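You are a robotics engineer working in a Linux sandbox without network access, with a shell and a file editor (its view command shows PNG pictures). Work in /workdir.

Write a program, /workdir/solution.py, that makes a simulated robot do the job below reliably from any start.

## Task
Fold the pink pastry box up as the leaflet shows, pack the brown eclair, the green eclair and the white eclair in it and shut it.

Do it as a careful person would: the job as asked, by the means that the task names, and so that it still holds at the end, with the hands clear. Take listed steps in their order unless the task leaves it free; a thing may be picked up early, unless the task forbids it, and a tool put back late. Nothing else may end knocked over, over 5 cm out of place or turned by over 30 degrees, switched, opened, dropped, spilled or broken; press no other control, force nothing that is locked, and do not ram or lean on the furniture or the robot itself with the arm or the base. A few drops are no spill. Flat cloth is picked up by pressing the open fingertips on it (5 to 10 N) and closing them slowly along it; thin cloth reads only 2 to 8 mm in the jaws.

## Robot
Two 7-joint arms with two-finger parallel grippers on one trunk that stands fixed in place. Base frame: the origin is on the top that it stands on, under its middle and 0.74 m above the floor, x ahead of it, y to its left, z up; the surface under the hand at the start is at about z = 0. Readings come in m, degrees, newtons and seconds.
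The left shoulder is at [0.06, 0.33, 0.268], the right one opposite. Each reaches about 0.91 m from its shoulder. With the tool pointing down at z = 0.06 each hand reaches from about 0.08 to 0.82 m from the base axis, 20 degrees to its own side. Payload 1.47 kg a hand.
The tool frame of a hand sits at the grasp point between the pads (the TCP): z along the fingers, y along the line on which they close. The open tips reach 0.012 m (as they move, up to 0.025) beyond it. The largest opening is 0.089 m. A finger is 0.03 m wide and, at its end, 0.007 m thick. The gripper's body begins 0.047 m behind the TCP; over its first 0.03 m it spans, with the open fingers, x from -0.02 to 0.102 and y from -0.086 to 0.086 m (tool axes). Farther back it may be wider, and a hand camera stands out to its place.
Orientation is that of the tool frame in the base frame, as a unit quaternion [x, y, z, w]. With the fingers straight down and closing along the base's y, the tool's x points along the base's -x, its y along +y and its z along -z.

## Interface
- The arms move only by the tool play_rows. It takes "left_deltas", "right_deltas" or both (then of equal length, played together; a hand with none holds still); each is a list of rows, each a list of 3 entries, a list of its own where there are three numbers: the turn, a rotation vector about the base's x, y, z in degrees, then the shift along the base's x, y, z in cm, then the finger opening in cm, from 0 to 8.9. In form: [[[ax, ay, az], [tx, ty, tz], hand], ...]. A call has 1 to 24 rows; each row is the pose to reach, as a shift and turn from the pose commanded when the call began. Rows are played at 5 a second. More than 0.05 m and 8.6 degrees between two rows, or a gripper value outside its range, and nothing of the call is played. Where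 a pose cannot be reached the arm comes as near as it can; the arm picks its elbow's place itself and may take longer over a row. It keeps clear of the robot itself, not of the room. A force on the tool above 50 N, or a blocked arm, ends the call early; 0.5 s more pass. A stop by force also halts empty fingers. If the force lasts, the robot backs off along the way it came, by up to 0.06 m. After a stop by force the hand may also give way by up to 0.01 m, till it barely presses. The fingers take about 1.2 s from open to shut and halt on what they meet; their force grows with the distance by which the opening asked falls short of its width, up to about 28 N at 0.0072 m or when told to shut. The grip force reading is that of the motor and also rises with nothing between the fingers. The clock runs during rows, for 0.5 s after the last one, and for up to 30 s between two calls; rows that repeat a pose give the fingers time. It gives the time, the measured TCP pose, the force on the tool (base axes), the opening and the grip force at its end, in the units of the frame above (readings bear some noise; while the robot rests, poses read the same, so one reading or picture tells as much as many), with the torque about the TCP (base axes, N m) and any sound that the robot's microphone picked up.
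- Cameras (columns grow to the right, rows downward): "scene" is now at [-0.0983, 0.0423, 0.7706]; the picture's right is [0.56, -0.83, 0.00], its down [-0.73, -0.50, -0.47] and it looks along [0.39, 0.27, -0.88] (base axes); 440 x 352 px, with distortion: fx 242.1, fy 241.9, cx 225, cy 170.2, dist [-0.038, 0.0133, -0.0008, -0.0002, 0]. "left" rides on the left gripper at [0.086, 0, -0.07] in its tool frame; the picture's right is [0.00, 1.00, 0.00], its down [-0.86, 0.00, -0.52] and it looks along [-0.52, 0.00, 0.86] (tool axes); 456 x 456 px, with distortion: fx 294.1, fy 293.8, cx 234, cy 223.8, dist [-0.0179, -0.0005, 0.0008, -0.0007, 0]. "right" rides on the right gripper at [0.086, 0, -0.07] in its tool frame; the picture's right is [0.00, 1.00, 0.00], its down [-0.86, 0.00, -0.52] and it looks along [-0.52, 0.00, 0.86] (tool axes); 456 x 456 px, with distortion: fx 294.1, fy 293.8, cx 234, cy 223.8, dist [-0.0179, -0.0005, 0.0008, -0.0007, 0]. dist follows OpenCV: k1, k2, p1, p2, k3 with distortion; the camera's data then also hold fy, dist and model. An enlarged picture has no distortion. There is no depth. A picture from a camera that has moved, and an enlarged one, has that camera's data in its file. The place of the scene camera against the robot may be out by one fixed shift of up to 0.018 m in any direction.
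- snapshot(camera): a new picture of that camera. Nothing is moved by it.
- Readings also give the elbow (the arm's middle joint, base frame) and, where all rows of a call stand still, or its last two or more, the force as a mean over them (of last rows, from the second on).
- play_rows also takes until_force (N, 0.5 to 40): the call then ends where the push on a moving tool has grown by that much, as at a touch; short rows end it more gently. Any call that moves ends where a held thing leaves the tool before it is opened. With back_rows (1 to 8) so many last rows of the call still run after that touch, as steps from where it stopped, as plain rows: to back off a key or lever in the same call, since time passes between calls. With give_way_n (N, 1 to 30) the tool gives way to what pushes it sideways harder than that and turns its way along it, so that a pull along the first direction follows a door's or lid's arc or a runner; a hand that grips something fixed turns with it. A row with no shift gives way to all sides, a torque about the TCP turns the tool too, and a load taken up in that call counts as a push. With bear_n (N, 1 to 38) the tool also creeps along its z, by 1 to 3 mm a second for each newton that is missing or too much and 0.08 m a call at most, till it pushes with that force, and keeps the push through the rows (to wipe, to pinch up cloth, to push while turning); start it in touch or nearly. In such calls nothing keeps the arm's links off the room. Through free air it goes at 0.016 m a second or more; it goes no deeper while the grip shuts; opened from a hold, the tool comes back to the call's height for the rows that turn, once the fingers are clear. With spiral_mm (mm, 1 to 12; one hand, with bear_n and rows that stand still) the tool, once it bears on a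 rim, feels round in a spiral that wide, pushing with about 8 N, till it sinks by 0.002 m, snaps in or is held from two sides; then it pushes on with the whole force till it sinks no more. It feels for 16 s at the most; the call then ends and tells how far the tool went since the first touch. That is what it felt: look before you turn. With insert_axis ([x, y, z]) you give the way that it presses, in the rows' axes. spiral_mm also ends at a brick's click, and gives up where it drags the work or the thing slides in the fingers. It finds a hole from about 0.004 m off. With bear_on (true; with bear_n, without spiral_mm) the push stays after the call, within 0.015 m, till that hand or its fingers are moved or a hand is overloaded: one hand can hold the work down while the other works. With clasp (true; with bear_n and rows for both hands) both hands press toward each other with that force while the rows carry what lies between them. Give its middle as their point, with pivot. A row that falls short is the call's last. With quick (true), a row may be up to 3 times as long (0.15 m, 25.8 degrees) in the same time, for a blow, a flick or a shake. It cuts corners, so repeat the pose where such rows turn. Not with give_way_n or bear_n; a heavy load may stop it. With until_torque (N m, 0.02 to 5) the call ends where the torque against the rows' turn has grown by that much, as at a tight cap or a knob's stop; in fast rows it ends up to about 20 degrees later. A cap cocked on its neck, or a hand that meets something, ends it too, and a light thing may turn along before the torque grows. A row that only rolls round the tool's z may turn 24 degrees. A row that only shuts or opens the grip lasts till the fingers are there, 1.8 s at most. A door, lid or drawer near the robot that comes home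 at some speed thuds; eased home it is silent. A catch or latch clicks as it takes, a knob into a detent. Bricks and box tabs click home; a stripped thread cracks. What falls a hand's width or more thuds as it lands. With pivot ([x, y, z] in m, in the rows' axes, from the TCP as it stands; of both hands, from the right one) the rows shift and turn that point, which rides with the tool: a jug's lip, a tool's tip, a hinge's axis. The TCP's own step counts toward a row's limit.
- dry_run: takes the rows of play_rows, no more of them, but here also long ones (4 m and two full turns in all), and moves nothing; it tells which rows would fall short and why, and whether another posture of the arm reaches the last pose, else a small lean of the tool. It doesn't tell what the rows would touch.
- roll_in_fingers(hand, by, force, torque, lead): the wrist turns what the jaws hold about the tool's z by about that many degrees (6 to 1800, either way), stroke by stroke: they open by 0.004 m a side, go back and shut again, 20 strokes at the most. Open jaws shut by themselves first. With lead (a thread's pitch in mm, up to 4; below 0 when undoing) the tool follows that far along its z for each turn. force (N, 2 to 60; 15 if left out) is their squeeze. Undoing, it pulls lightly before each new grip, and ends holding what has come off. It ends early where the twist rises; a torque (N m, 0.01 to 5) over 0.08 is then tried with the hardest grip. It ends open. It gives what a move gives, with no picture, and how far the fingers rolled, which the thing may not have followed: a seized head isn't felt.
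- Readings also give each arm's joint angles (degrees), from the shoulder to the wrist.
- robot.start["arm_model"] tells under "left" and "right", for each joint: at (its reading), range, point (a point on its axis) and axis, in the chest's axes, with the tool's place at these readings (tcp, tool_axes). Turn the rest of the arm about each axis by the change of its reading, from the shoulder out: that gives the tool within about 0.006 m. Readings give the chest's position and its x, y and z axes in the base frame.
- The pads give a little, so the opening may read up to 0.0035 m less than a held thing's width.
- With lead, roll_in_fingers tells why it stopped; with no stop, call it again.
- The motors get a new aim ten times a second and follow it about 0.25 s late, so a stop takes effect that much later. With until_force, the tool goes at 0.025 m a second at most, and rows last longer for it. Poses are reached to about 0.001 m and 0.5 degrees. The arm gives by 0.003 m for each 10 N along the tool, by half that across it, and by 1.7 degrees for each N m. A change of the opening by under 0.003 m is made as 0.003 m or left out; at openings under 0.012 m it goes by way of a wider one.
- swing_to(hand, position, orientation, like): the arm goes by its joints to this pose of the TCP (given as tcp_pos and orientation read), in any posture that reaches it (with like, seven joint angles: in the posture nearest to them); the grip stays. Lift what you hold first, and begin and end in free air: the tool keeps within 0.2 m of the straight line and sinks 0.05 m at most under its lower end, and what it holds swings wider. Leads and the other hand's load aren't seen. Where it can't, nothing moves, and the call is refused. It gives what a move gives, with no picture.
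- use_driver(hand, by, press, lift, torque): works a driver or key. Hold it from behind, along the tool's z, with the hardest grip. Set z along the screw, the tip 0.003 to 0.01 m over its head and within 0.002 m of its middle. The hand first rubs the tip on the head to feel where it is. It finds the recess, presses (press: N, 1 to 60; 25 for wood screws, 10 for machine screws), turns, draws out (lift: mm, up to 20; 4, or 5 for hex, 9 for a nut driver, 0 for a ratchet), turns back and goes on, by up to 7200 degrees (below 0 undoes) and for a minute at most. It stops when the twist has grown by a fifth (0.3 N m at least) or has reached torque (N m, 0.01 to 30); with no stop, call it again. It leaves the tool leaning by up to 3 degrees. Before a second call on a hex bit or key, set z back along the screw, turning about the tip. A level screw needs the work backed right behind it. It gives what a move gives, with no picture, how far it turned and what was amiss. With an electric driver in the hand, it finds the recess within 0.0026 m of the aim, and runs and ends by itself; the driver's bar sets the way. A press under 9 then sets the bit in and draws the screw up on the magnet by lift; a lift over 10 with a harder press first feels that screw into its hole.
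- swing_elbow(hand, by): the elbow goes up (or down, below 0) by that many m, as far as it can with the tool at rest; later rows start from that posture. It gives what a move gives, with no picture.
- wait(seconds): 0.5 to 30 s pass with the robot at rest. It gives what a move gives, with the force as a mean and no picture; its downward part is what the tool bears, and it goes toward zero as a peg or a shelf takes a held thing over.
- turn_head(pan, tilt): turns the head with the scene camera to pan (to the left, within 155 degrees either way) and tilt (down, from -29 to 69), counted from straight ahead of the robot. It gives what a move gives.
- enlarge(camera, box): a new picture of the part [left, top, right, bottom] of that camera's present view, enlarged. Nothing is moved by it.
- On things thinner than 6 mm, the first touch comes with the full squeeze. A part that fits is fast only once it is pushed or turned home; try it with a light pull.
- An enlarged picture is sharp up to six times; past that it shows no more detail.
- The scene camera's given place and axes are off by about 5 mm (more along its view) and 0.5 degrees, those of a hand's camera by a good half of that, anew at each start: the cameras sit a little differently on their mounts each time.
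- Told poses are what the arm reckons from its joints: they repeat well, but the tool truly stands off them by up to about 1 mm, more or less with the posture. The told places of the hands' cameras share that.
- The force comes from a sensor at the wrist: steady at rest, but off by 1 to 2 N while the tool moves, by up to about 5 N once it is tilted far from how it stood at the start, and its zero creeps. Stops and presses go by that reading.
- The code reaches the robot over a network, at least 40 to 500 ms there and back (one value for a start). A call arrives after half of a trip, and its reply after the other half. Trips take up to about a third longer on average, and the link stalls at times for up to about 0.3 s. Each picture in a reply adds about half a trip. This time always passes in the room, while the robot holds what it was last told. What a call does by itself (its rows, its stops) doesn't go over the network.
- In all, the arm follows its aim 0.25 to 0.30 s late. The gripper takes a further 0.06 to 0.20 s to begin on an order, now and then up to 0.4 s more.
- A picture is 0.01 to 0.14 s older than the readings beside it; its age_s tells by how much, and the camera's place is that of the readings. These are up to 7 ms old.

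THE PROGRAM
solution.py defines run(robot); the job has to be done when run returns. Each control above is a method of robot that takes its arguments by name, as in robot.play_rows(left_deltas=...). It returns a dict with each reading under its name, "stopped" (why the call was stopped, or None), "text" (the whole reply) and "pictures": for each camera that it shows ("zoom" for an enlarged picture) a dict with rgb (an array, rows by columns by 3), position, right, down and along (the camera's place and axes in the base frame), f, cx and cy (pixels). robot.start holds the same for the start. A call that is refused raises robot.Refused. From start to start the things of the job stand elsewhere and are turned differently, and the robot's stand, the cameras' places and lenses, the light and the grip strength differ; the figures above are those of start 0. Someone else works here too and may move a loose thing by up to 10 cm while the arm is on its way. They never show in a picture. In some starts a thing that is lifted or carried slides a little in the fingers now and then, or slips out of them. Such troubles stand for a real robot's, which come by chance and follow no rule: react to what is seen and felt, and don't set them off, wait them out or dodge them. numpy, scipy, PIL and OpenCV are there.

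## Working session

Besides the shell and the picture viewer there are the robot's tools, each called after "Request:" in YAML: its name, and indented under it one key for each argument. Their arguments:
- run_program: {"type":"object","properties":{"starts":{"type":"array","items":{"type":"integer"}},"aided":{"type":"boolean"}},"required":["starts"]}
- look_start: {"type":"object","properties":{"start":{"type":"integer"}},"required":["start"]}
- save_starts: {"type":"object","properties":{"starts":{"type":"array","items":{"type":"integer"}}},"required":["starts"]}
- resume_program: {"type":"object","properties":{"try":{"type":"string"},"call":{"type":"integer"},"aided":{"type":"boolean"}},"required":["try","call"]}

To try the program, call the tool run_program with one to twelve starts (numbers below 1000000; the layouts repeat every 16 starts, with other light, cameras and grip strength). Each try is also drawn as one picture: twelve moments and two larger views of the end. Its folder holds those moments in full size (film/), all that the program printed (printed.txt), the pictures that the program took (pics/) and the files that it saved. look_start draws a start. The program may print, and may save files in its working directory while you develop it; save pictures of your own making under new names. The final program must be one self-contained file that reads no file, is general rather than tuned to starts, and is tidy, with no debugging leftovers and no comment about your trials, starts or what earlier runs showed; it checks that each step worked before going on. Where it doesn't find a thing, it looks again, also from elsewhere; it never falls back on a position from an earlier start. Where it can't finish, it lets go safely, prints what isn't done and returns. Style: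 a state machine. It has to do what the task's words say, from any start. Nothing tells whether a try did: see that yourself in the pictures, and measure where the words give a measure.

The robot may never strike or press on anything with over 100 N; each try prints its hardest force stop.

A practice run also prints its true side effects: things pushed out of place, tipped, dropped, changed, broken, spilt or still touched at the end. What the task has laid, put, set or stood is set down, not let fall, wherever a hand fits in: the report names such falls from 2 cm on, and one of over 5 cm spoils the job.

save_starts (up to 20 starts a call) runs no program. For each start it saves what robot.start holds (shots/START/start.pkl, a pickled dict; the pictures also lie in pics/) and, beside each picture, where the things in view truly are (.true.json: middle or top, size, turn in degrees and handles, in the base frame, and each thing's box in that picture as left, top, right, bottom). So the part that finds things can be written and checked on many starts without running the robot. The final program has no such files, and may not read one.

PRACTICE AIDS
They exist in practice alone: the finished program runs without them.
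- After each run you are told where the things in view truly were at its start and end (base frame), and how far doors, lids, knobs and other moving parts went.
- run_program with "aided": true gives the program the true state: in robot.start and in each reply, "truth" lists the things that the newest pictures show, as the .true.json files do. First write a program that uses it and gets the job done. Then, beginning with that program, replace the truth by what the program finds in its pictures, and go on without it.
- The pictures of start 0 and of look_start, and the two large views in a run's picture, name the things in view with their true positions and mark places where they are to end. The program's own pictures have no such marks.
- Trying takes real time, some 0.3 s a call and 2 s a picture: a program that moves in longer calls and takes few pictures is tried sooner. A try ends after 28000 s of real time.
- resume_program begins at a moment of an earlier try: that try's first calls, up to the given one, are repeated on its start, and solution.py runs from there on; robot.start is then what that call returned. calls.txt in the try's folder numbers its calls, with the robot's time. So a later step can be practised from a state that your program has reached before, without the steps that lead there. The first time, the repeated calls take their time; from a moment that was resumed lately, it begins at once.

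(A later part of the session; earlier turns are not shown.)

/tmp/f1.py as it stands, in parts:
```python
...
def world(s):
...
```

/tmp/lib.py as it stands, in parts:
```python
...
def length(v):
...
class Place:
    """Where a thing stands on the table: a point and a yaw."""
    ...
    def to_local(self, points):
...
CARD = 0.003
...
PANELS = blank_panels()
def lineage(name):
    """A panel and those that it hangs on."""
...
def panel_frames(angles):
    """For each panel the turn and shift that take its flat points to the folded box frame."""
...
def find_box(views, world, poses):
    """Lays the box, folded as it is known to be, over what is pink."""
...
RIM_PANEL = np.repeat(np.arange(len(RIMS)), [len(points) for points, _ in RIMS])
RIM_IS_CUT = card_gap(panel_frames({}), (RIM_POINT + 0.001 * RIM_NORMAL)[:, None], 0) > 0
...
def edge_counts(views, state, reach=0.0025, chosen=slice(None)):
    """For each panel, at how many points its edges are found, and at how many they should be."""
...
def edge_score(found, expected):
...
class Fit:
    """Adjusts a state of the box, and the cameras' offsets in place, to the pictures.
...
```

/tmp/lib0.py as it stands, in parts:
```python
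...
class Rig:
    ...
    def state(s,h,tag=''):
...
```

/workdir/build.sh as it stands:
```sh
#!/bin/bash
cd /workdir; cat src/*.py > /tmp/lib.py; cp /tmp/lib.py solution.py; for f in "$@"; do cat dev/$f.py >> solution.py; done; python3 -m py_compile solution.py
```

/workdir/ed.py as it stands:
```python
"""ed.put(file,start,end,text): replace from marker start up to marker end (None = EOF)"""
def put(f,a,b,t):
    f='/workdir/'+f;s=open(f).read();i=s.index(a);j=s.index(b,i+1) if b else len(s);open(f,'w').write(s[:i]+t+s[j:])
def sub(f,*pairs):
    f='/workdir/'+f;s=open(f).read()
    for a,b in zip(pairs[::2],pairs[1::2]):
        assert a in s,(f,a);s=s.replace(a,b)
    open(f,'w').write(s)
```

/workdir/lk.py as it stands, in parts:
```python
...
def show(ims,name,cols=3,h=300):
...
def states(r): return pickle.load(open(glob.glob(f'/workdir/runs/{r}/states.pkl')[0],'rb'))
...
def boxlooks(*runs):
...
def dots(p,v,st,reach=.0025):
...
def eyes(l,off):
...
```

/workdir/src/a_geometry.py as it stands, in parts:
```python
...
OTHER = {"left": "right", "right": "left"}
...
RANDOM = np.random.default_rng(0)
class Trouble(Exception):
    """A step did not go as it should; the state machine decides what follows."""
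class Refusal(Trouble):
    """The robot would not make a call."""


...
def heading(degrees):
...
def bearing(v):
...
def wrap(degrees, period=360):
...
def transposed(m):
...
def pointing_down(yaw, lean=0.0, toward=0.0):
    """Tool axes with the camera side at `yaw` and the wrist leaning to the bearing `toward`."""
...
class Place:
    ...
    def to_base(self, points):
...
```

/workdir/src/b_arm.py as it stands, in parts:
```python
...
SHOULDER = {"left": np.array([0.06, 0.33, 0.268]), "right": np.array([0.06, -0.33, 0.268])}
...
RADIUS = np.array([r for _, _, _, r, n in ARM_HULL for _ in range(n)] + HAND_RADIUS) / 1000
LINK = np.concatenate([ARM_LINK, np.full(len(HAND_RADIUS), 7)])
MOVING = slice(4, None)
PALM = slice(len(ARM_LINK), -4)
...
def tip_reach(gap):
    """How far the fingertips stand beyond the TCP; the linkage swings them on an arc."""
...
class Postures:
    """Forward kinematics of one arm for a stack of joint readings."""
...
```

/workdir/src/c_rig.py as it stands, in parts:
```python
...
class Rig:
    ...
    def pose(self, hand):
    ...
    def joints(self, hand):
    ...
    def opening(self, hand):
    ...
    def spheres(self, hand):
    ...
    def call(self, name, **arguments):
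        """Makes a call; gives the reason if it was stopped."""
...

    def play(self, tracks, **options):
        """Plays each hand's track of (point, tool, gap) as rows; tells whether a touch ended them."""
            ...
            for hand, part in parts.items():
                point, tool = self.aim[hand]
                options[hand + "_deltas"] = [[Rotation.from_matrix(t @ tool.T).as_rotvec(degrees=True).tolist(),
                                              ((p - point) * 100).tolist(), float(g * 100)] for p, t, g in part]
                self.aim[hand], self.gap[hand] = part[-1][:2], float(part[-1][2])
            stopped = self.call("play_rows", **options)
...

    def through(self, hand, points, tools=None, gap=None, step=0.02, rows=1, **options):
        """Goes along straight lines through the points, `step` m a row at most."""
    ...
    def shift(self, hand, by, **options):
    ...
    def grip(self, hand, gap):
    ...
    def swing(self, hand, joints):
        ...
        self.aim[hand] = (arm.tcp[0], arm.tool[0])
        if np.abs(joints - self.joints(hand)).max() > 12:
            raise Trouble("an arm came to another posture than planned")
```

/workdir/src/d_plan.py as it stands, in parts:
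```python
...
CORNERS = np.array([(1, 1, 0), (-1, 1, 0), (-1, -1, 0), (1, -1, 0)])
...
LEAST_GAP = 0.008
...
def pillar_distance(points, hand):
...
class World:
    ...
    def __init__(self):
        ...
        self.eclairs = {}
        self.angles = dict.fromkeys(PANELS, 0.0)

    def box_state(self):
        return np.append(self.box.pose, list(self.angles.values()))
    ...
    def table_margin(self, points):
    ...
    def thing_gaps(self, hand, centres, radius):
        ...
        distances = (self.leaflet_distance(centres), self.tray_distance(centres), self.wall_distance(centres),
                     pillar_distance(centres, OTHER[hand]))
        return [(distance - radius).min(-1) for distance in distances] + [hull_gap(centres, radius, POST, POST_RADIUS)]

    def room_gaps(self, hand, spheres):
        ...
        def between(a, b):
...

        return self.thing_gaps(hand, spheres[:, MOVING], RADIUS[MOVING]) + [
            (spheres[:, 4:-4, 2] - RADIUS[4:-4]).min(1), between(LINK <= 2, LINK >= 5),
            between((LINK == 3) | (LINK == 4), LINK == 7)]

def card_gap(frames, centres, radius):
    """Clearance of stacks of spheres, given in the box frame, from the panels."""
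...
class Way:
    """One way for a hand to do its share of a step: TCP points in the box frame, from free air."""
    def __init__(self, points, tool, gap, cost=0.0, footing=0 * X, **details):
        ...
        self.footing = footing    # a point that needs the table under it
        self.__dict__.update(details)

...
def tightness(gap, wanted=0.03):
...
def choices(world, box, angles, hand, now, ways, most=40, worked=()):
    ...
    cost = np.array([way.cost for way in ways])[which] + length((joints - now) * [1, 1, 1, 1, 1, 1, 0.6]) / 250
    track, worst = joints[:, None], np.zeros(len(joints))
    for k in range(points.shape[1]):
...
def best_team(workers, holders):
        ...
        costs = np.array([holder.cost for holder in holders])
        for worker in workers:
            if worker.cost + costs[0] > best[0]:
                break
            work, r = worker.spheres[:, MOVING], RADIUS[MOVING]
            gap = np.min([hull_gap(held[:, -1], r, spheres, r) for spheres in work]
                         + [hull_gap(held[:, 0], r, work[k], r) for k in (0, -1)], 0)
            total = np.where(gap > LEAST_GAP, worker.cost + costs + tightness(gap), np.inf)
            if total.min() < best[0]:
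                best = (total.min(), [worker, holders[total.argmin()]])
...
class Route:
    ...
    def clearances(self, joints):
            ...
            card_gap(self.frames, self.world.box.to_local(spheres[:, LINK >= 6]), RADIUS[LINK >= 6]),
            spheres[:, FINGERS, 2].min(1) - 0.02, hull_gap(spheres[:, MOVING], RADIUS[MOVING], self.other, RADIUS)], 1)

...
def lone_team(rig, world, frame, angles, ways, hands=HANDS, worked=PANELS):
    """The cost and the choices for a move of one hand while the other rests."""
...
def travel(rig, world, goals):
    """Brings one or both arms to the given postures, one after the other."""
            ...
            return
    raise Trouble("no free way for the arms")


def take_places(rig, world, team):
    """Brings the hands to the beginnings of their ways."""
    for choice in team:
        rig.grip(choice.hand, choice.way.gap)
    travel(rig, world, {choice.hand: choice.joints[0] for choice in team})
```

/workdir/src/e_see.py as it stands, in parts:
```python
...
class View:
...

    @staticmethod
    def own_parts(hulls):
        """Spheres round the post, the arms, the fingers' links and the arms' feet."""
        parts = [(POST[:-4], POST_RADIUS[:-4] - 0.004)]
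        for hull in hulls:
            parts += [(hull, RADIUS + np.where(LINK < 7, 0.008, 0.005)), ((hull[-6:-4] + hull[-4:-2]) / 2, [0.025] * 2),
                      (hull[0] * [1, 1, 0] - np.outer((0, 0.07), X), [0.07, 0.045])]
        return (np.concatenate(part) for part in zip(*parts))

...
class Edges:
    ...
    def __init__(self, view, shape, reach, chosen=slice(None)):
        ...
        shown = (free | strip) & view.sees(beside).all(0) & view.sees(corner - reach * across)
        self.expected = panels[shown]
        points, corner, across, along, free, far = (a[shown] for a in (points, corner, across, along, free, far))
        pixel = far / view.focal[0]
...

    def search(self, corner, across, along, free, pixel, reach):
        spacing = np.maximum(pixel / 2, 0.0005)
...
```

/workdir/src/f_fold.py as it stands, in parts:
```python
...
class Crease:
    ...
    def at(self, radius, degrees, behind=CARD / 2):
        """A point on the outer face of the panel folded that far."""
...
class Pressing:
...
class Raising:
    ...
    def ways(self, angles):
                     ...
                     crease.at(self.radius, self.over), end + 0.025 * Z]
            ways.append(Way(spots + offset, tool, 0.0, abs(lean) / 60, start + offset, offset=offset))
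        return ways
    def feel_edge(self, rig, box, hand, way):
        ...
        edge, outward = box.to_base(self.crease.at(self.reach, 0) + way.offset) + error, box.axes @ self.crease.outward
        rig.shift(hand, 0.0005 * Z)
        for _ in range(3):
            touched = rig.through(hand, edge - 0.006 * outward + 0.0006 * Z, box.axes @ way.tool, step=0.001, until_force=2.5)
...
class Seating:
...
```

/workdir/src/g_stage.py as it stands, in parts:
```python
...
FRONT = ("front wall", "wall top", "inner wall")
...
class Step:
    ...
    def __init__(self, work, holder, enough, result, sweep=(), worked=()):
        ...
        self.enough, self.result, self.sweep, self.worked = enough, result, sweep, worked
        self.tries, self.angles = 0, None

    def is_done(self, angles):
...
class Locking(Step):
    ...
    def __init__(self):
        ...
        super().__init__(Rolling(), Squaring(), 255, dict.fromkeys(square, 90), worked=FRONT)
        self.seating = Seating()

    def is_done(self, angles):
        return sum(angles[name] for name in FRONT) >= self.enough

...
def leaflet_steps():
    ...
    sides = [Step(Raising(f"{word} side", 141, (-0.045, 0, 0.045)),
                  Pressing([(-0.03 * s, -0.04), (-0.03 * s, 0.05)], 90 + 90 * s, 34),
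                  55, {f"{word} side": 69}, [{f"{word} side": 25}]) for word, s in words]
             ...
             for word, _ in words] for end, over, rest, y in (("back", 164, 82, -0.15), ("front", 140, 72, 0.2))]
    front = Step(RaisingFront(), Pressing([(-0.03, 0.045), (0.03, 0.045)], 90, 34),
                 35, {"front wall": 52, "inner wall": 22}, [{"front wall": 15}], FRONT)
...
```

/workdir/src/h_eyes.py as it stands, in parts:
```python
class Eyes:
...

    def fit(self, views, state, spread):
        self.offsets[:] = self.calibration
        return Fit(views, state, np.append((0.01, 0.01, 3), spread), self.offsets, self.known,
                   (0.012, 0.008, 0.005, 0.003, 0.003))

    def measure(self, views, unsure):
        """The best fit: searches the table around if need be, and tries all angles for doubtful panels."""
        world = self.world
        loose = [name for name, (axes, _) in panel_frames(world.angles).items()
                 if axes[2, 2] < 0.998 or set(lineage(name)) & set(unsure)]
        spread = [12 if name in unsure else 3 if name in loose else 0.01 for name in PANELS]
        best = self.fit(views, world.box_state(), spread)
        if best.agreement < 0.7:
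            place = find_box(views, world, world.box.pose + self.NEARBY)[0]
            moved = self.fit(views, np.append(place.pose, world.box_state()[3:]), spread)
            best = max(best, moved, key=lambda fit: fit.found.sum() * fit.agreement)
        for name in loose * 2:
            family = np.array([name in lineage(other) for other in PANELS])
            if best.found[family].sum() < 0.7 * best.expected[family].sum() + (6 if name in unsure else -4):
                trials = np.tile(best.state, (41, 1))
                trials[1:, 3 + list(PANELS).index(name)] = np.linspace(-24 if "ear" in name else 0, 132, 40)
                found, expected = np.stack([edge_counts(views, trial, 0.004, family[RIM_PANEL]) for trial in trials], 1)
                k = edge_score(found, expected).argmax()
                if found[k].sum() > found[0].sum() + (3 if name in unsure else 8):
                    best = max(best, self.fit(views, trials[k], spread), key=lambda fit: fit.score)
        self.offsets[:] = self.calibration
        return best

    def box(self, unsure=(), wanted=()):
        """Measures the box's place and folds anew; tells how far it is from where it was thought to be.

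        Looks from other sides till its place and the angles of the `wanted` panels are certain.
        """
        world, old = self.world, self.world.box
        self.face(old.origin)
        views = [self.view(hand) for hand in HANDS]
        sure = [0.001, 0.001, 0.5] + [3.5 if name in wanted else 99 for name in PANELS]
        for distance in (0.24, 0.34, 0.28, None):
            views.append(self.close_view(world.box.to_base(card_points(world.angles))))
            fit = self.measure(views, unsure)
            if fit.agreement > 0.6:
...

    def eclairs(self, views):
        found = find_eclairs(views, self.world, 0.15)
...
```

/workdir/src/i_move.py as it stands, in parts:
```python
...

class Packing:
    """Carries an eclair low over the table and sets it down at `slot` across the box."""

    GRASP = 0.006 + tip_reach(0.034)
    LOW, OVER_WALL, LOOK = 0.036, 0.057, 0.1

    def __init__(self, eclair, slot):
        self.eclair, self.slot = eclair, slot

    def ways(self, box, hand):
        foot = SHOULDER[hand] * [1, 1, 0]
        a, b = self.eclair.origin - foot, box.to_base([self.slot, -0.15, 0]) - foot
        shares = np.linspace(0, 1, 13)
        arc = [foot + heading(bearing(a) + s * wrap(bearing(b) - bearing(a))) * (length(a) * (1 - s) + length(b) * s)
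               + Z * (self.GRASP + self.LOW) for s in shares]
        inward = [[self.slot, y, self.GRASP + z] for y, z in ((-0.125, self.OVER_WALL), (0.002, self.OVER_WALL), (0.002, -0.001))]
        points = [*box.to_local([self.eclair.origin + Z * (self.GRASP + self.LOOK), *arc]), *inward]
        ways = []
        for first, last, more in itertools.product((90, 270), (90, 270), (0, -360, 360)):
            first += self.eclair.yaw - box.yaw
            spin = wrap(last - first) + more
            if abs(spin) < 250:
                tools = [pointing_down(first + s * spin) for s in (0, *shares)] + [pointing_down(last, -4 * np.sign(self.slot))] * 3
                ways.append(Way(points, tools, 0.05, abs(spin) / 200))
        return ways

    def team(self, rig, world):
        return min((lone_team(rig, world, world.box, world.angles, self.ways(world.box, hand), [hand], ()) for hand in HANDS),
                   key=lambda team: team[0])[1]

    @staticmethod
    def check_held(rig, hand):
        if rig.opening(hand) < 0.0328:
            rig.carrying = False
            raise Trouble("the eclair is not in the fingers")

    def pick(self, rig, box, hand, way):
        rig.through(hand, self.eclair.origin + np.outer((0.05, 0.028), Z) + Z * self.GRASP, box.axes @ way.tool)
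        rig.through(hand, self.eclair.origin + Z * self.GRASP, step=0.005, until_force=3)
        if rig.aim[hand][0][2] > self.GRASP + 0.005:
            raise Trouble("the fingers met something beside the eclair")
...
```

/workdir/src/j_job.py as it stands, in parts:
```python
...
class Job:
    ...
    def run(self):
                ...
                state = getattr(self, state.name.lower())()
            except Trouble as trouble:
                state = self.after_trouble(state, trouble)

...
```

View /workdir/view/a.png

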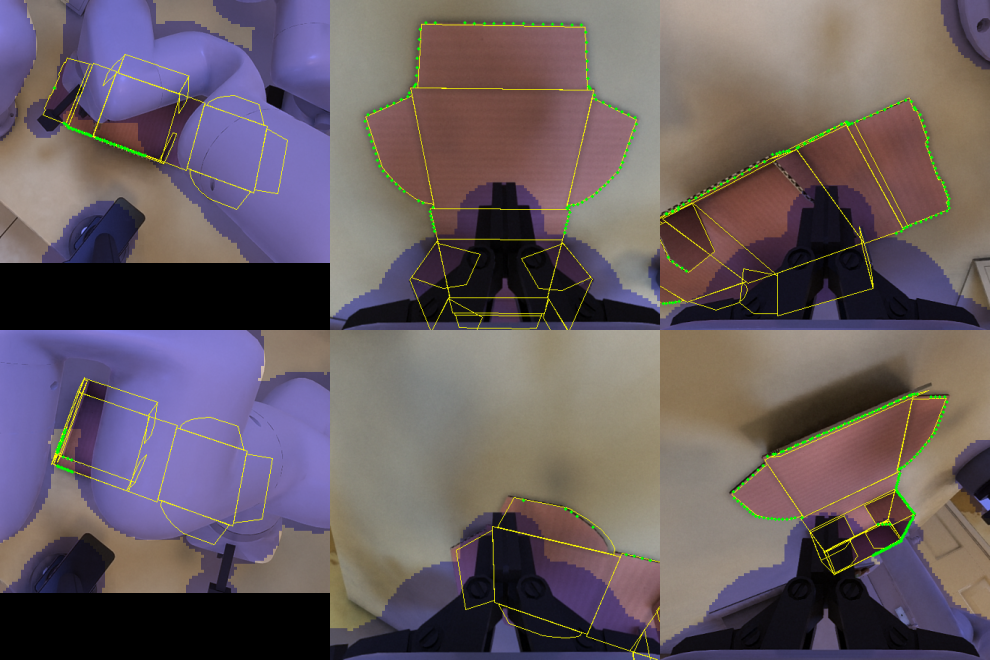

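```bash
cd /workdir && ./py <<'E'
for name,l,s0,st,off,vs in boxlooks('060_start4'):
    if name=='0604.25':
        p,v=l['pics'][2],vs[2];c=(slice(50,200),slice(270,420))
        show([rgb(p)[c],np.uint8(np.clip(v.pink*255,0,255))[c][...,None].repeat(3,2),dots(p,v,st)[c]],'a',3,300)
        b=Place(*st[:3]);print(b.to_local(v.position),[(t['name'][16:],b.to_local(t['pivot'])) for t in p['truth'] if 'lid' in t['name']])
E
```

```text
[-0.049  0.372  0.129] [('lid flap', array([-0.   ,  0.248,  0.002])), ('right lid wing', array([0.072, 0.184, 0.002])), ('left lid wing', array([-0.072,  0.184,  0.002])), ('lid', array([0.   , 0.12 , 0.002]))]
```

View /workdir/view/a.png

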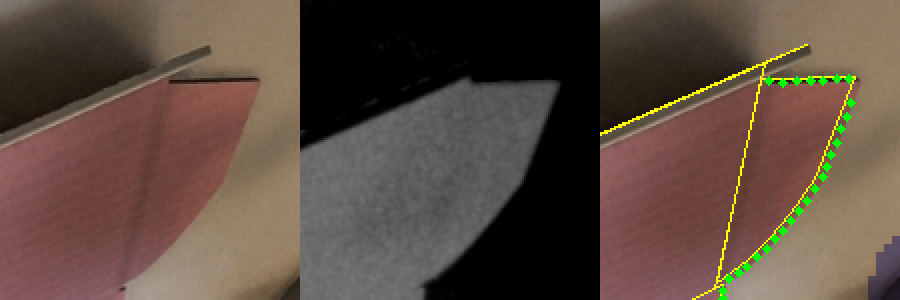

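```bash
cd /workdir && python3 - <<'E'
from ed import *
sub('src/e_see.py','''        self.expected = panels[shown]
''','''        shown[shown] = self.foremost(*(a[shown] for a in (corner, far, sight, across)))
        shown &= strip | (np.abs((sight * up).sum(1)) > 0.15)
        self.expected = panels[shown]
''','''    def search(self''','''    @staticmethod
    def foremost(corner, far, sight, across):
        """Of edges that cover each other in the picture only the nearest counts."""
        apart = (sight - sight[:, None]) * far[:, None]
        covers = (length(apart) < 0.005) & (np.abs((apart * across[:, None]).sum(-1)) < CARD)
        return ~(covers & (far < far[:, None] - 0.012)).any(1)

    def search(self''')
sub('src/e_see.py','(corner, far, sight, across)','(far, sight, across)')
E
./build.sh k;./py plain 060_start4 060_start3 060_start0 </tmp/ms.py; ./py undone 060_start4 060_start3 </tmp/ms.py
```

```text
0604.5 0.76 [0.6 0.7 0.2] x-3±0.6 ls+9±2.9
0604.6 0.79 [0.5 0.6 0.2] x-2±0.5 ls+11±2.9
0604.7 0.79 [0.7 0.7 0.3] x-3±0.7 ls+62±3.0
0604.8 0.94 [0.5 0.7 0.2] x-2±0.5 ls+62±2.8 lfe-15±2.6
0604.22 0.92 [0.6 0.6 0.2] wt+17±7.9 iw-8±8.3
0604.25 0.86 [0.8 1.  0.3] x-3±0.8 y+4±1.0 lf+66±3.0
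0604.35 0.92 [0.6 1.  0.3]
0604.36 0.96 [0.7 1.  0.3]
plain 68 0.5
0604.8 0.79 [0.7 0.7 0.3] x-3±0.7 ls+62±3.0
0604.20 0.96 [0.6 0.6 0.2] iw+6±4.9
0604.22 0.73 [0.5 0.6 0.2] wt+89±8.5 iw+74±8.4
0604.26 0.82 [0.8 1.  0.3] x-3±0.8 y+5±1.0 lf+66±3.0
undone 18 1.8
```

```bash
cd /workdir && python3 - <<'E'
from ed import *
sub('src/h_eyes.py','''        loose = [name for name, (axes, _) in panel_frames(world.angles).items()
                 if axes[2, 2] < 0.998 or set(lineage(name)) & set(unsure)]
        spread = [12 if name in unsure else 3 if name in loose else 0.01 for name in PANELS]
''','''        loose = [name for name in PANELS if set(lineage(name)) & set(unsure)]
        spread = [12 if name in unsure else 3 if name in loose or axes[2, 2] < 0.998 else 0.01
                  for name, (axes, _) in panel_frames(world.angles).items()]
''','0.004, family[RIM_PANEL])','0.004, family[RIM_PANEL] & RIM_IS_CUT)')
E
./build.sh k;./py <<'E'
ims=[]
for name,l,s0,st,off,vs in boxlooks('060_start4'):
    if name in('0604.5','0604.25'):
        f=eyes(l,off).measure(vs,l['args'][0] if l['args'] else ());ims+=[dots(p,v,st,.008) for p,v in zip(l['pics'],vs)];print((f.state-st).round(3))
show(ims,'a',3,330)
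E
```

```text
[-0.    -0.    -0.209  0.    -0.    -0.    -0.    -0.    -0.     0.     0.518  1.156  0.    -0.     0.046  0.095  0.495 -0.   ]
[-0.     0.     0.088  0.    -1.571  0.192 -0.039  0.     0.    -0.467  0.     0.     0.     0.     0.225  0.     0.314  0.   ]
```

View /workdir/view/a.png

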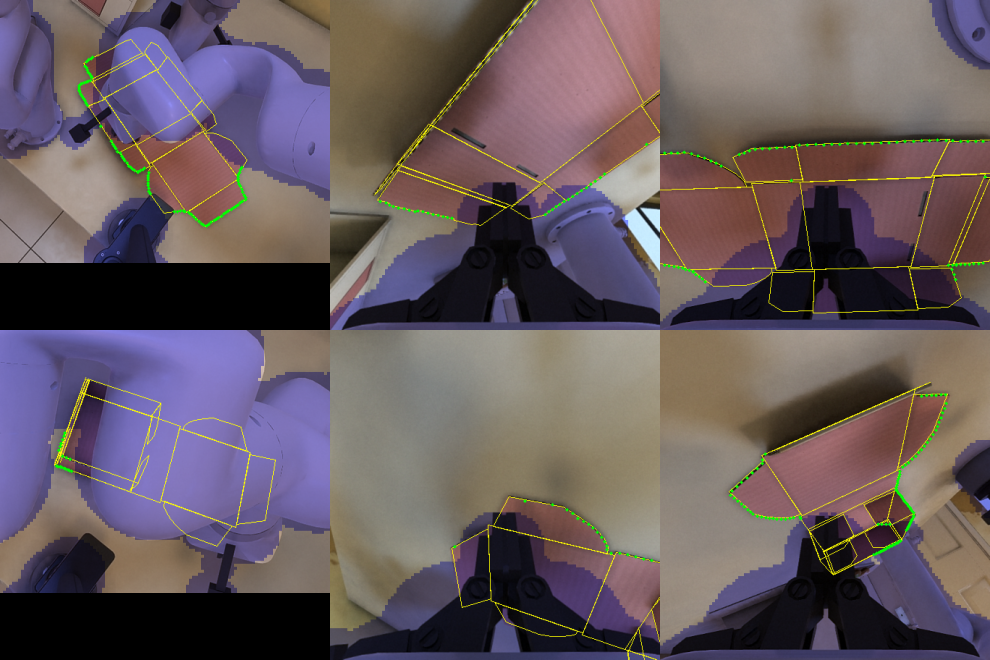

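```bash
cd /workdir && python3 - <<'E'
from ed import *
# --- seeing
put('src/h_eyes.py','    def fit(self','    def eclairs','''    def fit(self, views, state, spread):
        fits = []
        for reaches in ((0.012, 0.008, 0.005, 0.003, 0.003), (0.004, 0.003, 0.003)):
            self.offsets[:] = self.calibration
            fits.append(Fit(views, state, np.append((0.01, 0.01, 3), spread), self.offsets, self.known, reaches))
        return max(fits, key=lambda fit: fit.score)

    def measure(self, views, guesses, unsure):
        """The best fit: searches the table around if need be, and tries all angles for doubtful panels."""
        world = self.world
        loose = [name for name in PANELS if set(lineage(name)) & set(unsure)]
        spread = [12 if name in unsure else 3 if name in loose or axes[2, 2] < 0.998 else 0.01
                  for name, (axes, _) in panel_frames(world.angles).items()]
        best = max((self.fit(views, state, spread) for state in guesses), key=lambda fit: fit.score)
        if best.agreement < 0.7:
            place = find_box(views, world, world.box.pose + self.NEARBY)[0]
            best = max(best, *(self.fit(views, np.append(place.pose, state[3:]), spread) for state in guesses),
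                       key=lambda fit: fit.found.sum() * fit.agreement)
        for name in loose * 2:
            family = np.array([name in lineage(other) for other in PANELS])
            if best.found[family].sum() < 0.7 * best.expected[family].sum() + (6 if name in unsure else -4):
                trials, cuts = np.tile(best.state, (41, 1)), family[RIM_PANEL] & RIM_IS_CUT
                trials[1:, 3 + list(PANELS).index(name)] = np.linspace(-24 if "ear" in name else 0, 132, 40)
                found, expected = np.stack([edge_counts(views, trial, 0.004, cuts) for trial in trials], 1)
                k = edge_score(found, expected).argmax()
                if found[k].sum() > found[0].sum() + (3 if name in unsure else 8):
                    best = max(best, self.fit(views, trials[k], spread), key=lambda fit: fit.score)
        self.offsets[:] = self.calibration
        return best

    def box(self, expected=(), wanted=()):
        """Measures the box's place and folds anew; tells how far it is from where it was thought to be.

        `expected` holds the angles that a step should have changed. A free hand looks from other
        sides till the place and the angles of the `wanted` panels are certain.
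        """
        world, floor = self.world, PANELS["floor"].outline
        old, guesses = world.box.to_base(floor), [world.box_state()]
        if expected:
            world.angles.update(expected)
            guesses.insert(0, world.box_state())
        self.face(world.box.origin)
        views = [self.view(hand) for hand in HANDS] + [self.close_view(world.box.to_base(card_points(world.angles)))]
        sure = [0.0012, 0.0012, 0.5] + [4 if name in wanted else 99 for name in PANELS]
        for distance in (None,) if self.rig.carrying else (0.24, 0.34, 0.28, None):
            fit = self.measure(views, guesses, expected)
            if fit.agreement > 0.6 and fit.found.sum() > 30:
                world.box = Place(*fit.state[:3])
                if not distance or (np.sqrt(np.diag(fit.errors))[:len(sure)] < sure).all():
                    world.angles.update(zip(PANELS, fit.state[3:]))
                    return length(world.box.to_base(floor) - old).max()
            if distance:
                view = self.hand_view(world.box.to_base(0.05 * Y), distance, yaws=RANDOM.uniform(0, 360, 5))
                views += [view, self.close_view(world.box.to_base(CORNERS * 0.25))] if view else []
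        raise Trouble("the box is not to be made out")

''')
# --- clearances
sub('src/b_arm.py','''MOVING = slice''','''ROOMY = RADIUS + 0.008 * (LINK < 7)    # the robot keeps its arms farther apart than its hands
MOVING = slice''')
sub('src/d_plan.py','''                     pillar_distance(centres, OTHER[hand]))''','''                     pillar_distance(centres, OTHER[hand]) - 0.006)''',
'between(LINK <= 2, LINK >= 5),','between(LINK <= 2, LINK >= 5) - 0.024,',
'work, r = worker.spheres[:, MOVING], RADIUS[MOVING]','work, r = worker.spheres[:, MOVING], ROOMY[MOVING]',
'RADIUS[MOVING], self.other, RADIUS)','ROOMY[MOVING], self.other, ROOMY)',
'''            total = np.where(gap > LEAST_GAP, worker.cost + costs + tightness(gap), np.inf)
''','''            lever = np.cross(spots - worker.way.footing, worker.way.thrust)[:, 2]
            total = np.where(gap > LEAST_GAP, worker.cost + costs + tightness(gap) + (lever / 0.05) ** 4, np.inf)
''','''        for worker in workers:
            if worker.cost''','''        spots = np.array([holder.way.footing for holder in holders])
        for worker in workers:
            if worker.cost''',
'''        self.__dict__.update(details)''','''        self.thrust = 0 * X       # a push from there, which must not turn the box round its holder
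        self.__dict__.update(details)''',
'''        self.angles = dict.fromkeys(PANELS, 0.0)
''','''        self.angles = dict.fromkeys(PANELS, 0.0)
        self.shunned = {hand: [] for hand in HANDS}    # postures that have led to trouble
''','''    track, worst = joints[:, None]''','''    for posture in world.shunned[hand]:
        cost += 1.5 * (np.abs(joints - posture).max(1) < 35)
    track, worst = joints[:, None]''')
put('src/d_plan.py','\n\ndef take_places',None,'''
def take_places(rig, world, team):
    """Brings the hands to the beginnings of their ways, and has the robot confirm that it can go them."""
    try:
        for choice in team:
            rig.grip(choice.hand, choice.way.gap)
        travel(rig, world, {choice.hand: choice.joints[0] for choice in team})
        rig.rehearse({choice.hand: Postures(choice.hand, choice.joints) for choice in team})
    except Trouble as trouble:
        for choice in team:
            world.shunned[choice.hand].append(choice.joints[0])
        raise type(trouble)(trouble)
''')
sub('src/d_plan.py','''    except Trouble as trouble:
        for''','''    except Trouble:
        for''','raise type(trouble)(trouble)','raise','raise Trouble("no free way','raise Refusal("no free way')
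sub('src/a_geometry.py','The robot would not make a call.','A move cannot be made; nothing has been touched.')
sub('src/c_rig.py','''        if np.abs(joints - self.joints(hand)).max() > 12:
            raise Trouble("an arm''','''        if length(arm.spheres(self.gap[hand]) - self.spheres(hand)).max() > 0.03:
            raise Refusal("an arm''',
'''                point, tool = self.aim[hand]
                options[hand + "_deltas"] = [[Rotation.from_matrix(t @ tool.T).as_rotvec(degrees=True).tolist(),
                                              ((p - point) * 100).tolist(), float(g * 100)] for p, t, g in part]
''','''                options[hand + "_deltas"] = self.rows(hand, part)
''','''    def play(self''','''    def rows(self, hand, track):
        point, tool = self.aim[hand]
        return [[Rotation.from_matrix(t @ tool.T).as_rotvec(degrees=True).tolist(),
                 ((p - point) * 100).tolist(), float(g * 100)] for p, t, g in track]

    def rehearse(self, arms):
        """Asks the robot whether the arms can follow these postures; the first to finish stays."""
        count = max(len(arm.tcp) for arm in arms.values())
        if count > 1:
            steps = np.linspace(1, count - 1, min(count - 1, 24)).round().astype(int)
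            rows = {hand + "_deltas": self.rows(hand, [(arm.tcp[k], arm.tool[k], self.gap[hand])
                                                       for k in np.minimum(steps, len(arm.tcp) - 1)])
                    for hand, arm in arms.items()}
            try:
                verdict = self.robot.dry_run(**rows)["text"]
            except self.robot.Refused as refusal:
                raise Refusal(refusal)
            if "fall short" in verdict:
                raise Refusal(verdict)

    def play(self''')
# --- raising
sub('src/f_fold.py','''abs(lean) / 60, start + offset, offset=offset))''','''abs(lean) / 60, crease.at(-0.02, 0) + crease.axis * along,
                            offset=offset, thrust=crease.outward))''',
'''        rig.shift(hand, 0.0005 * Z)
''','''        rig.through(hand, box.to_base(way.points[1]) + error + 0.0007 * Z)
''')
sub('src/g_stage.py','Pressing([(-0.03 * s, -0.04), (-0.03 * s, 0.05)]','Pressing([(-0.03 * s, y) for y in (-0.04, 0, 0.045)]',
'Pressing([(-0.03, 0.045), (0.03, 0.045)], 90, 34)','Pressing([(x, 0.045) for x in (-0.03, 0, 0.03)], 90, 34)',
'return sum(angles[name] for name in FRONT) >= self.enough','return angles["front wall"] > 83 and sum(angles[name] for name in FRONT) >= self.enough',
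'        self.tries, self.angles = 0, None\n','        self.witness, self.angles = work.name, None\n',
'        self.seating = Seating()\n','        self.seating, self.witness = Seating(), "front wall"\n')
# --- packing
put('src/i_move.py','class Packing',None,'''class Packing:
    """Carries an eclair low over the table and sets it down at `slot` across the box."""

    GRASP = 0.006 + tip_reach(0.034)
    LOW, OVER_WALL, LOOK = 0.034, 0.064, 0.1
    BODY = np.outer((-0.033, 0, 0.033), X) + (GRASP - 0.019) * Z    # the held eclair, in tool axes

    def __init__(self, eclair, slot):
        self.eclair, self.slot = eclair, np.array([slot, 0.002, 0])

    def tracks(self, box, hand):
        """Lines over the table from the eclair to its slot that keep away from the arm's foot."""
        foot, shares = SHOULDER[hand] * [1, 1, 0], np.linspace(0, 1, 16)
        for entry, middle in itertools.product((-0.14 * Y, -0.14 * X, 0.14 * X), (0.165, 0.2, 0.25)):
            a, b = self.eclair.origin - foot, box.to_base(entry + self.slot * (entry[1] < 0)) - foot
            radii = np.interp(shares, (0, 0.35, 0.65, 1), (length(a), middle, middle, length(b)))
            arc = box.to_local([foot + heading(bearing(a) + s * wrap(bearing(b) - bearing(a))) * r for s, r in zip(shares, radii)])
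            yield np.vstack([arc, np.linspace(arc[-1], self.slot, 6)[1:]])
        yield np.linspace(box.to_local(self.eclair.origin), self.slot, 21)

    def ways(self, world, hand):
        box, frames, ways = world.box, panel_frames(world.angles), []
        for line, first, last, more in itertools.product(self.tracks(box, hand), (90, 270), (90, 270), (0, -360, 360)):
            first += self.eclair.yaw - box.yaw
            spin = wrap(last - first) + more
            if abs(spin) < 250:
                shares = np.minimum(np.arange(len(line)) / 15, 1)
                tools = np.array([pointing_down(first + s * spin, -4 * s * np.sign(self.slot[0])) for s in shares])
                points = line + self.GRASP * Z
                body = points[:, None] + self.BODY @ transposed(tools)
                high = ndimage.binary_dilation(card_gap(frames, body + self.LOW * Z, 0.03) < 0.012)
                points = points + np.outer(np.where(np.maximum.accumulate(high), self.OVER_WALL, self.LOW), Z)
                if card_gap(frames, body + self.OVER_WALL * Z, 0.024).min() > 0:
                    legs = length(np.diff(points, axis=0))
                    risk = legs @ (1 + 3 * high[1:] + 8 * (world.table_margin(box.to_base(line[1:])) < 0.015))
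                    ways.append(Way([line[0] + (self.GRASP + self.LOOK) * Z, *points, self.slot + (self.GRASP - 0.001) * Z],
                                    [tools[0], *tools, tools[-1]], 0.05, abs(spin) / 200 + risk))
        return ways

    def team(self, rig, world):
        teams = [lone_team(rig, world, world.box, world.angles, ways, [hand], ())
                 for hand in HANDS for ways in [self.ways(world, hand)] if ways]
        return min(teams, key=lambda team: team[0], default=(0, None))[1]

    @staticmethod
    def check_held(rig, hand):
        if rig.opening(hand) < 0.0328:
            rig.carrying = False
            raise Trouble("the eclair is not in the fingers")

    def pick(self, rig, box, hand, way):
        rig.through(hand, self.eclair.origin + np.outer((0.06, 0.028), Z) + Z * self.GRASP, box.axes @ way.tool)
        rig.through(hand, self.eclair.origin + Z * self.GRASP, step=0.005, until_force=3)
        if rig.aim[hand][0][2] > self.GRASP + 0.005:
            raise Trouble("the fingers met something beside the eclair")
        rig.grip(hand, 0.04)
        rig.grip(hand, 0.032)
        self.check_held(rig, hand)
        rig.carrying = True

    def carry(self, rig, box, hand, way, part):
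        go_along(rig, box, hand, way.points[part], way.tools[part], 0.02)
        self.check_held(rig, hand)

    def set_down(self, rig, hand, spot):
        """Lowers the eclair and lets go of it, unless it meets something on the way down."""
        above = rig.aim[hand][0]
        rig.through(hand, spot, step=0.005, until_force=2)
        down = rig.aim[hand][0][2] < self.GRASP + 0.016
        if down:
            rig.carrying = False
            rig.grip(hand, 0.037)
        rig.through(hand, above, step=0.01)
        return down

    def stow(self, rig, box, hand, way):
        for along in (0, 0.01, -0.01):
            above, spot = box.to_base(way.points[-2:] + along * Y - self.slot * abs(along) * 8)
            rig.through(hand, above)
            if self.set_down(rig, hand, spot):
                return
        raise Trouble("the eclair does not go down into its place")

    def put_back(self, rig, box, hand, way):
        here = length(box.to_base(way.points[1:-1]) - rig.pose(hand)[0]).argmin() + 1
        self.carry(rig, box, hand, way, slice(here, 0, -1))
        self.set_down(rig, hand, self.eclair.origin + Z * self.GRASP)

    def spread(self, rig, box, hand, way):
        """Eases the two outer eclairs apart with the backs of the fingers."""
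        middle = box.to_base([0, 0.002, self.GRASP])
        rig.through(hand, middle + self.OVER_WALL * Z, pointing_down(bearing(box.axes @ way.tools[-1][:, 0])), gap=0.0, rows=4)
        rig.through(hand, middle + 0.025 * Z)
        if not rig.through(hand, middle + 0.001 * Z, until_force=3):
            rig.shift(hand, -0.001 * Z, gap=0.038)
            rig.grip(hand, 0.03)
        rig.through(hand, middle + self.OVER_WALL * Z)
''')
E
cat dry.py; sed -n 1,60p fake.py | cut -c1-220; cat lays.py | cut -c1-200; ./py <<'E'
for r in('060_start3',): print({k:v.round(3).tolist() for k,v in states(r)[4][1]['places'].items()})
E
```

```text
"""dry.py LAYOUT: the state machine on the kinematic stand-in, with ideal eyes"""
import sys,os;sys.path.insert(0,'/workdir');s=int(sys.argv[1]);os.makedirs(f'/tmp/dry{s}',exist_ok=True);os.chdir(f'/tmp/dry{s}');os.environ['OMP_NUM_THREADS']='1'
from fake import *
from lays import LAY
L=lib();R=Fake(L,{9:25,15:31}.get(s,s));E=L.Eyes;B,LF,TR,TB=[L.Place(*p) for p in LAY[s]]
def survey(e): w=e.world;w.box,w.leaflet,w.table=B,LF,TB;return [types.SimpleNamespace(sees=lambda p:np.ones(len(p),bool))]
EC={c:L.Place(*TR.to_base([x,0,0])[:2],TR.yaw) for c,x in zip(L.COLOURS,(-.066,0,.066))}
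E.survey=survey;E.view=E.close_view=E.head_view=lambda *a:1;E.fit_blank=lambda *a:1;E.leaflet=E.box=lambda *a:0;L.find_eclairs=lambda *a:EC
L.Packing.check_held=lambda *a:None
L.run(R)
"""kinematic stand-in for the robot, and a sphere viewer"""
import sys,pickle,numpy as np,cv2,runpy,types
from scipy.spatial.transform import Rotation
def lib(path='/workdir/solution.py'):
    m=types.ModuleType('sol');exec(compile(open(path).read(),path,'exec'),m.__dict__);return m
class Fake:
    class Refused(Exception): pass
    def __init__(s,L,start):
        s.L=L;s.start=pickle.load(open(f'/workdir/shots/{start}/start.pkl','rb'))
        s.q={h:np.array(s.start[h+'_joint angles'],float) for h in L.HANDS};s.g={h:.0889 for h in L.HANDS};s.t=0;s.n=0
    def reply(s,stopped=None):
        r={'stopped':stopped,'text':'','time_s':round(s.t,1),'truth':[]};s.n+=1
        for h in s.q:
            a=s.L.Postures(h,s.q[h]);r[h+'_tcp_pos']=a.tcp[0].tolist();r[h+'_orientation']=Rotation.from_matrix(a.tool[0]).as_quat().tolist()
            r[h+'_joint angles']=s.q[h].tolist();r[h+'_force']=[0,0,0];r[h+'_wrist_torque']=[0,0,0];r[h+'_finger_gap']=s.g[h];r[h+'_finger_force']=0
        return r
    def play_rows(s,until_force=None,**kw):
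        for h in s.q:
            rows=kw.get(h+'_deltas')
            if not rows: continue
            a=s.L.Postures(h,s.q[h]);p,R=a.tcp[0],a.tool[0]
            for rv,d,g in rows:
                s.q[h]=s.L.follow(h,s.q[h][None],(p+np.array(d)/100)[None],(Rotation.from_rotvec(rv,degrees=True).as_matrix()@R)[None])[0][0];s.g[h]=g/100;s.t+=.2
        s.t+=.7
        return s.reply()
    def swing_to(s,hand,like,**kw):
        s.t+=.7+np.abs(s.q[hand]-like).max()/40;s.q[hand]=np.array(like);return s.reply()
    def turn_head(s,**kw): return s.reply()
    snapshot=enlarge=wait=turn_head
def draw(L,w,arms,box=None,angles=None,S=520):
    box=box or w.box;out=[]
    for R in (np.array([[0,-1,0],[-1,0,0],[0,0,-1.]]),np.array([[0,1,0],[.42,0,-.91],[-.91,0,-.42]])):
        im=np.full((S,S,3),255,np.uint8);k=S/1.1
        uv=lambda P:(((np.asarray(P)-[.2,0,.2*(R[0,1]>0)])@R.T)[...,:2]*k+S/2).astype(np.int32)
        for pl,h,c in((w.leaflet,L.LEAFLET,(0,160,0)),(w.tray,L.TRAY,(0,100,160))):
            cv2.polylines(im,[uv(pl.to_base(np.array([[1,1,0],[1,-1,0],[-1,-1,0],[-1,1,0]])*h))],True,c)
        cv2.polylines(im,[uv(w.leaflet.to_base(np.array([[1,1,1],[1,-1,0],[-1,-1,0],[-1,1,1]])*L.LEAFLET))],True,(0,160,0))
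        if getattr(w,'table_outline',None) is not None: cv2.polylines(im,[uv(w.table_outline)],True,(0,0,0))
        for n,(ax,sh) in L.panel_frames(angles or w.angles).items():
            p=uv(box.to_base(L.PANELS[n].outline@ax.T+sh));cv2.fillPoly(im,[p],(190,170,240));cv2.polylines(im,[p],True,(60,40,120))
        items=[(c,r,(90,90,90)) for c,r in zip(L.POST,L.POST_RADIUS)]
        for h,sp in arms: items+=[(c,r,(200,100,0) if h=='left' else (0,0,200)) for c,r in zip(sp,L.RADIUS)]
        for c,r,col in items: cv2.circle(im,tuple(map(int,uv(c))),int(r*k),col,1,cv2.LINE_AA)
        out.append(im)
    return np.hstack(out)
import numpy as np
# box | leaflet | tray | table (x,y,yaw: +y toward back wall)
TA=(.38+.18/2*1.0,0,0)
def tabA(front=-.37,door=1.255):
    u=door/2**.5-.6;v=front/2**.5+.4
    return ((u+v)/2**.5,(u-v)/2**.5,-135)
LAY={0:((.124,.187,143),(.281,.016,-132),(.34,.524,45),tabA()),
2:((.163,.171,147),(.321,.001,-127),(.383,.522,153),tabA()),
6:((.221,.262,137),(.324,.03,-140),(.432,.453,109),tabA()),
8:((.098,.137,126),(.303,-.037,-134),(.318,.345,155),tabA()),
9:((.151,.184,157),(.364,.029,-129),(.308,.428,-3),tabA()),
11:((.221,.239,145),(.346,.014,-127),(.394,.472,-11),tabA()),
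13:((.186,.207,146),(.438,.11,-123),(.382,.478,129),tabA()),
14:((.127,.189,124),(.345,.009,-154),(.415,.49,-8),tabA()),
15:((.169,.172,121),(.35,.003,-133),(.375,.363,-47),tabA()),
4:((.137,.196,179),(.426,.26,-93),(.148,.542,142),(.35,.175,-90)),
10:((.123,.168,-171),(.427,.29,-69),(.128,.513,176),(.35,.175,-90)),
1:((.2043,-.1293,-19.7),(-.13,-.284,89),(.095,-.48,-177),(-.045,-.175,90)),
7:((.076,.149,16),(-.176,.017,91),(.121,-.168,15),(-.137,.122,90))}
{'box': [0.086, -0.158, 333.391], 'leaflet': [-0.209, -0.168, 79.0], 'tray': [0.118, -0.552, 152.395], 'table': [-0.15, -0.18, 90.0]}
```

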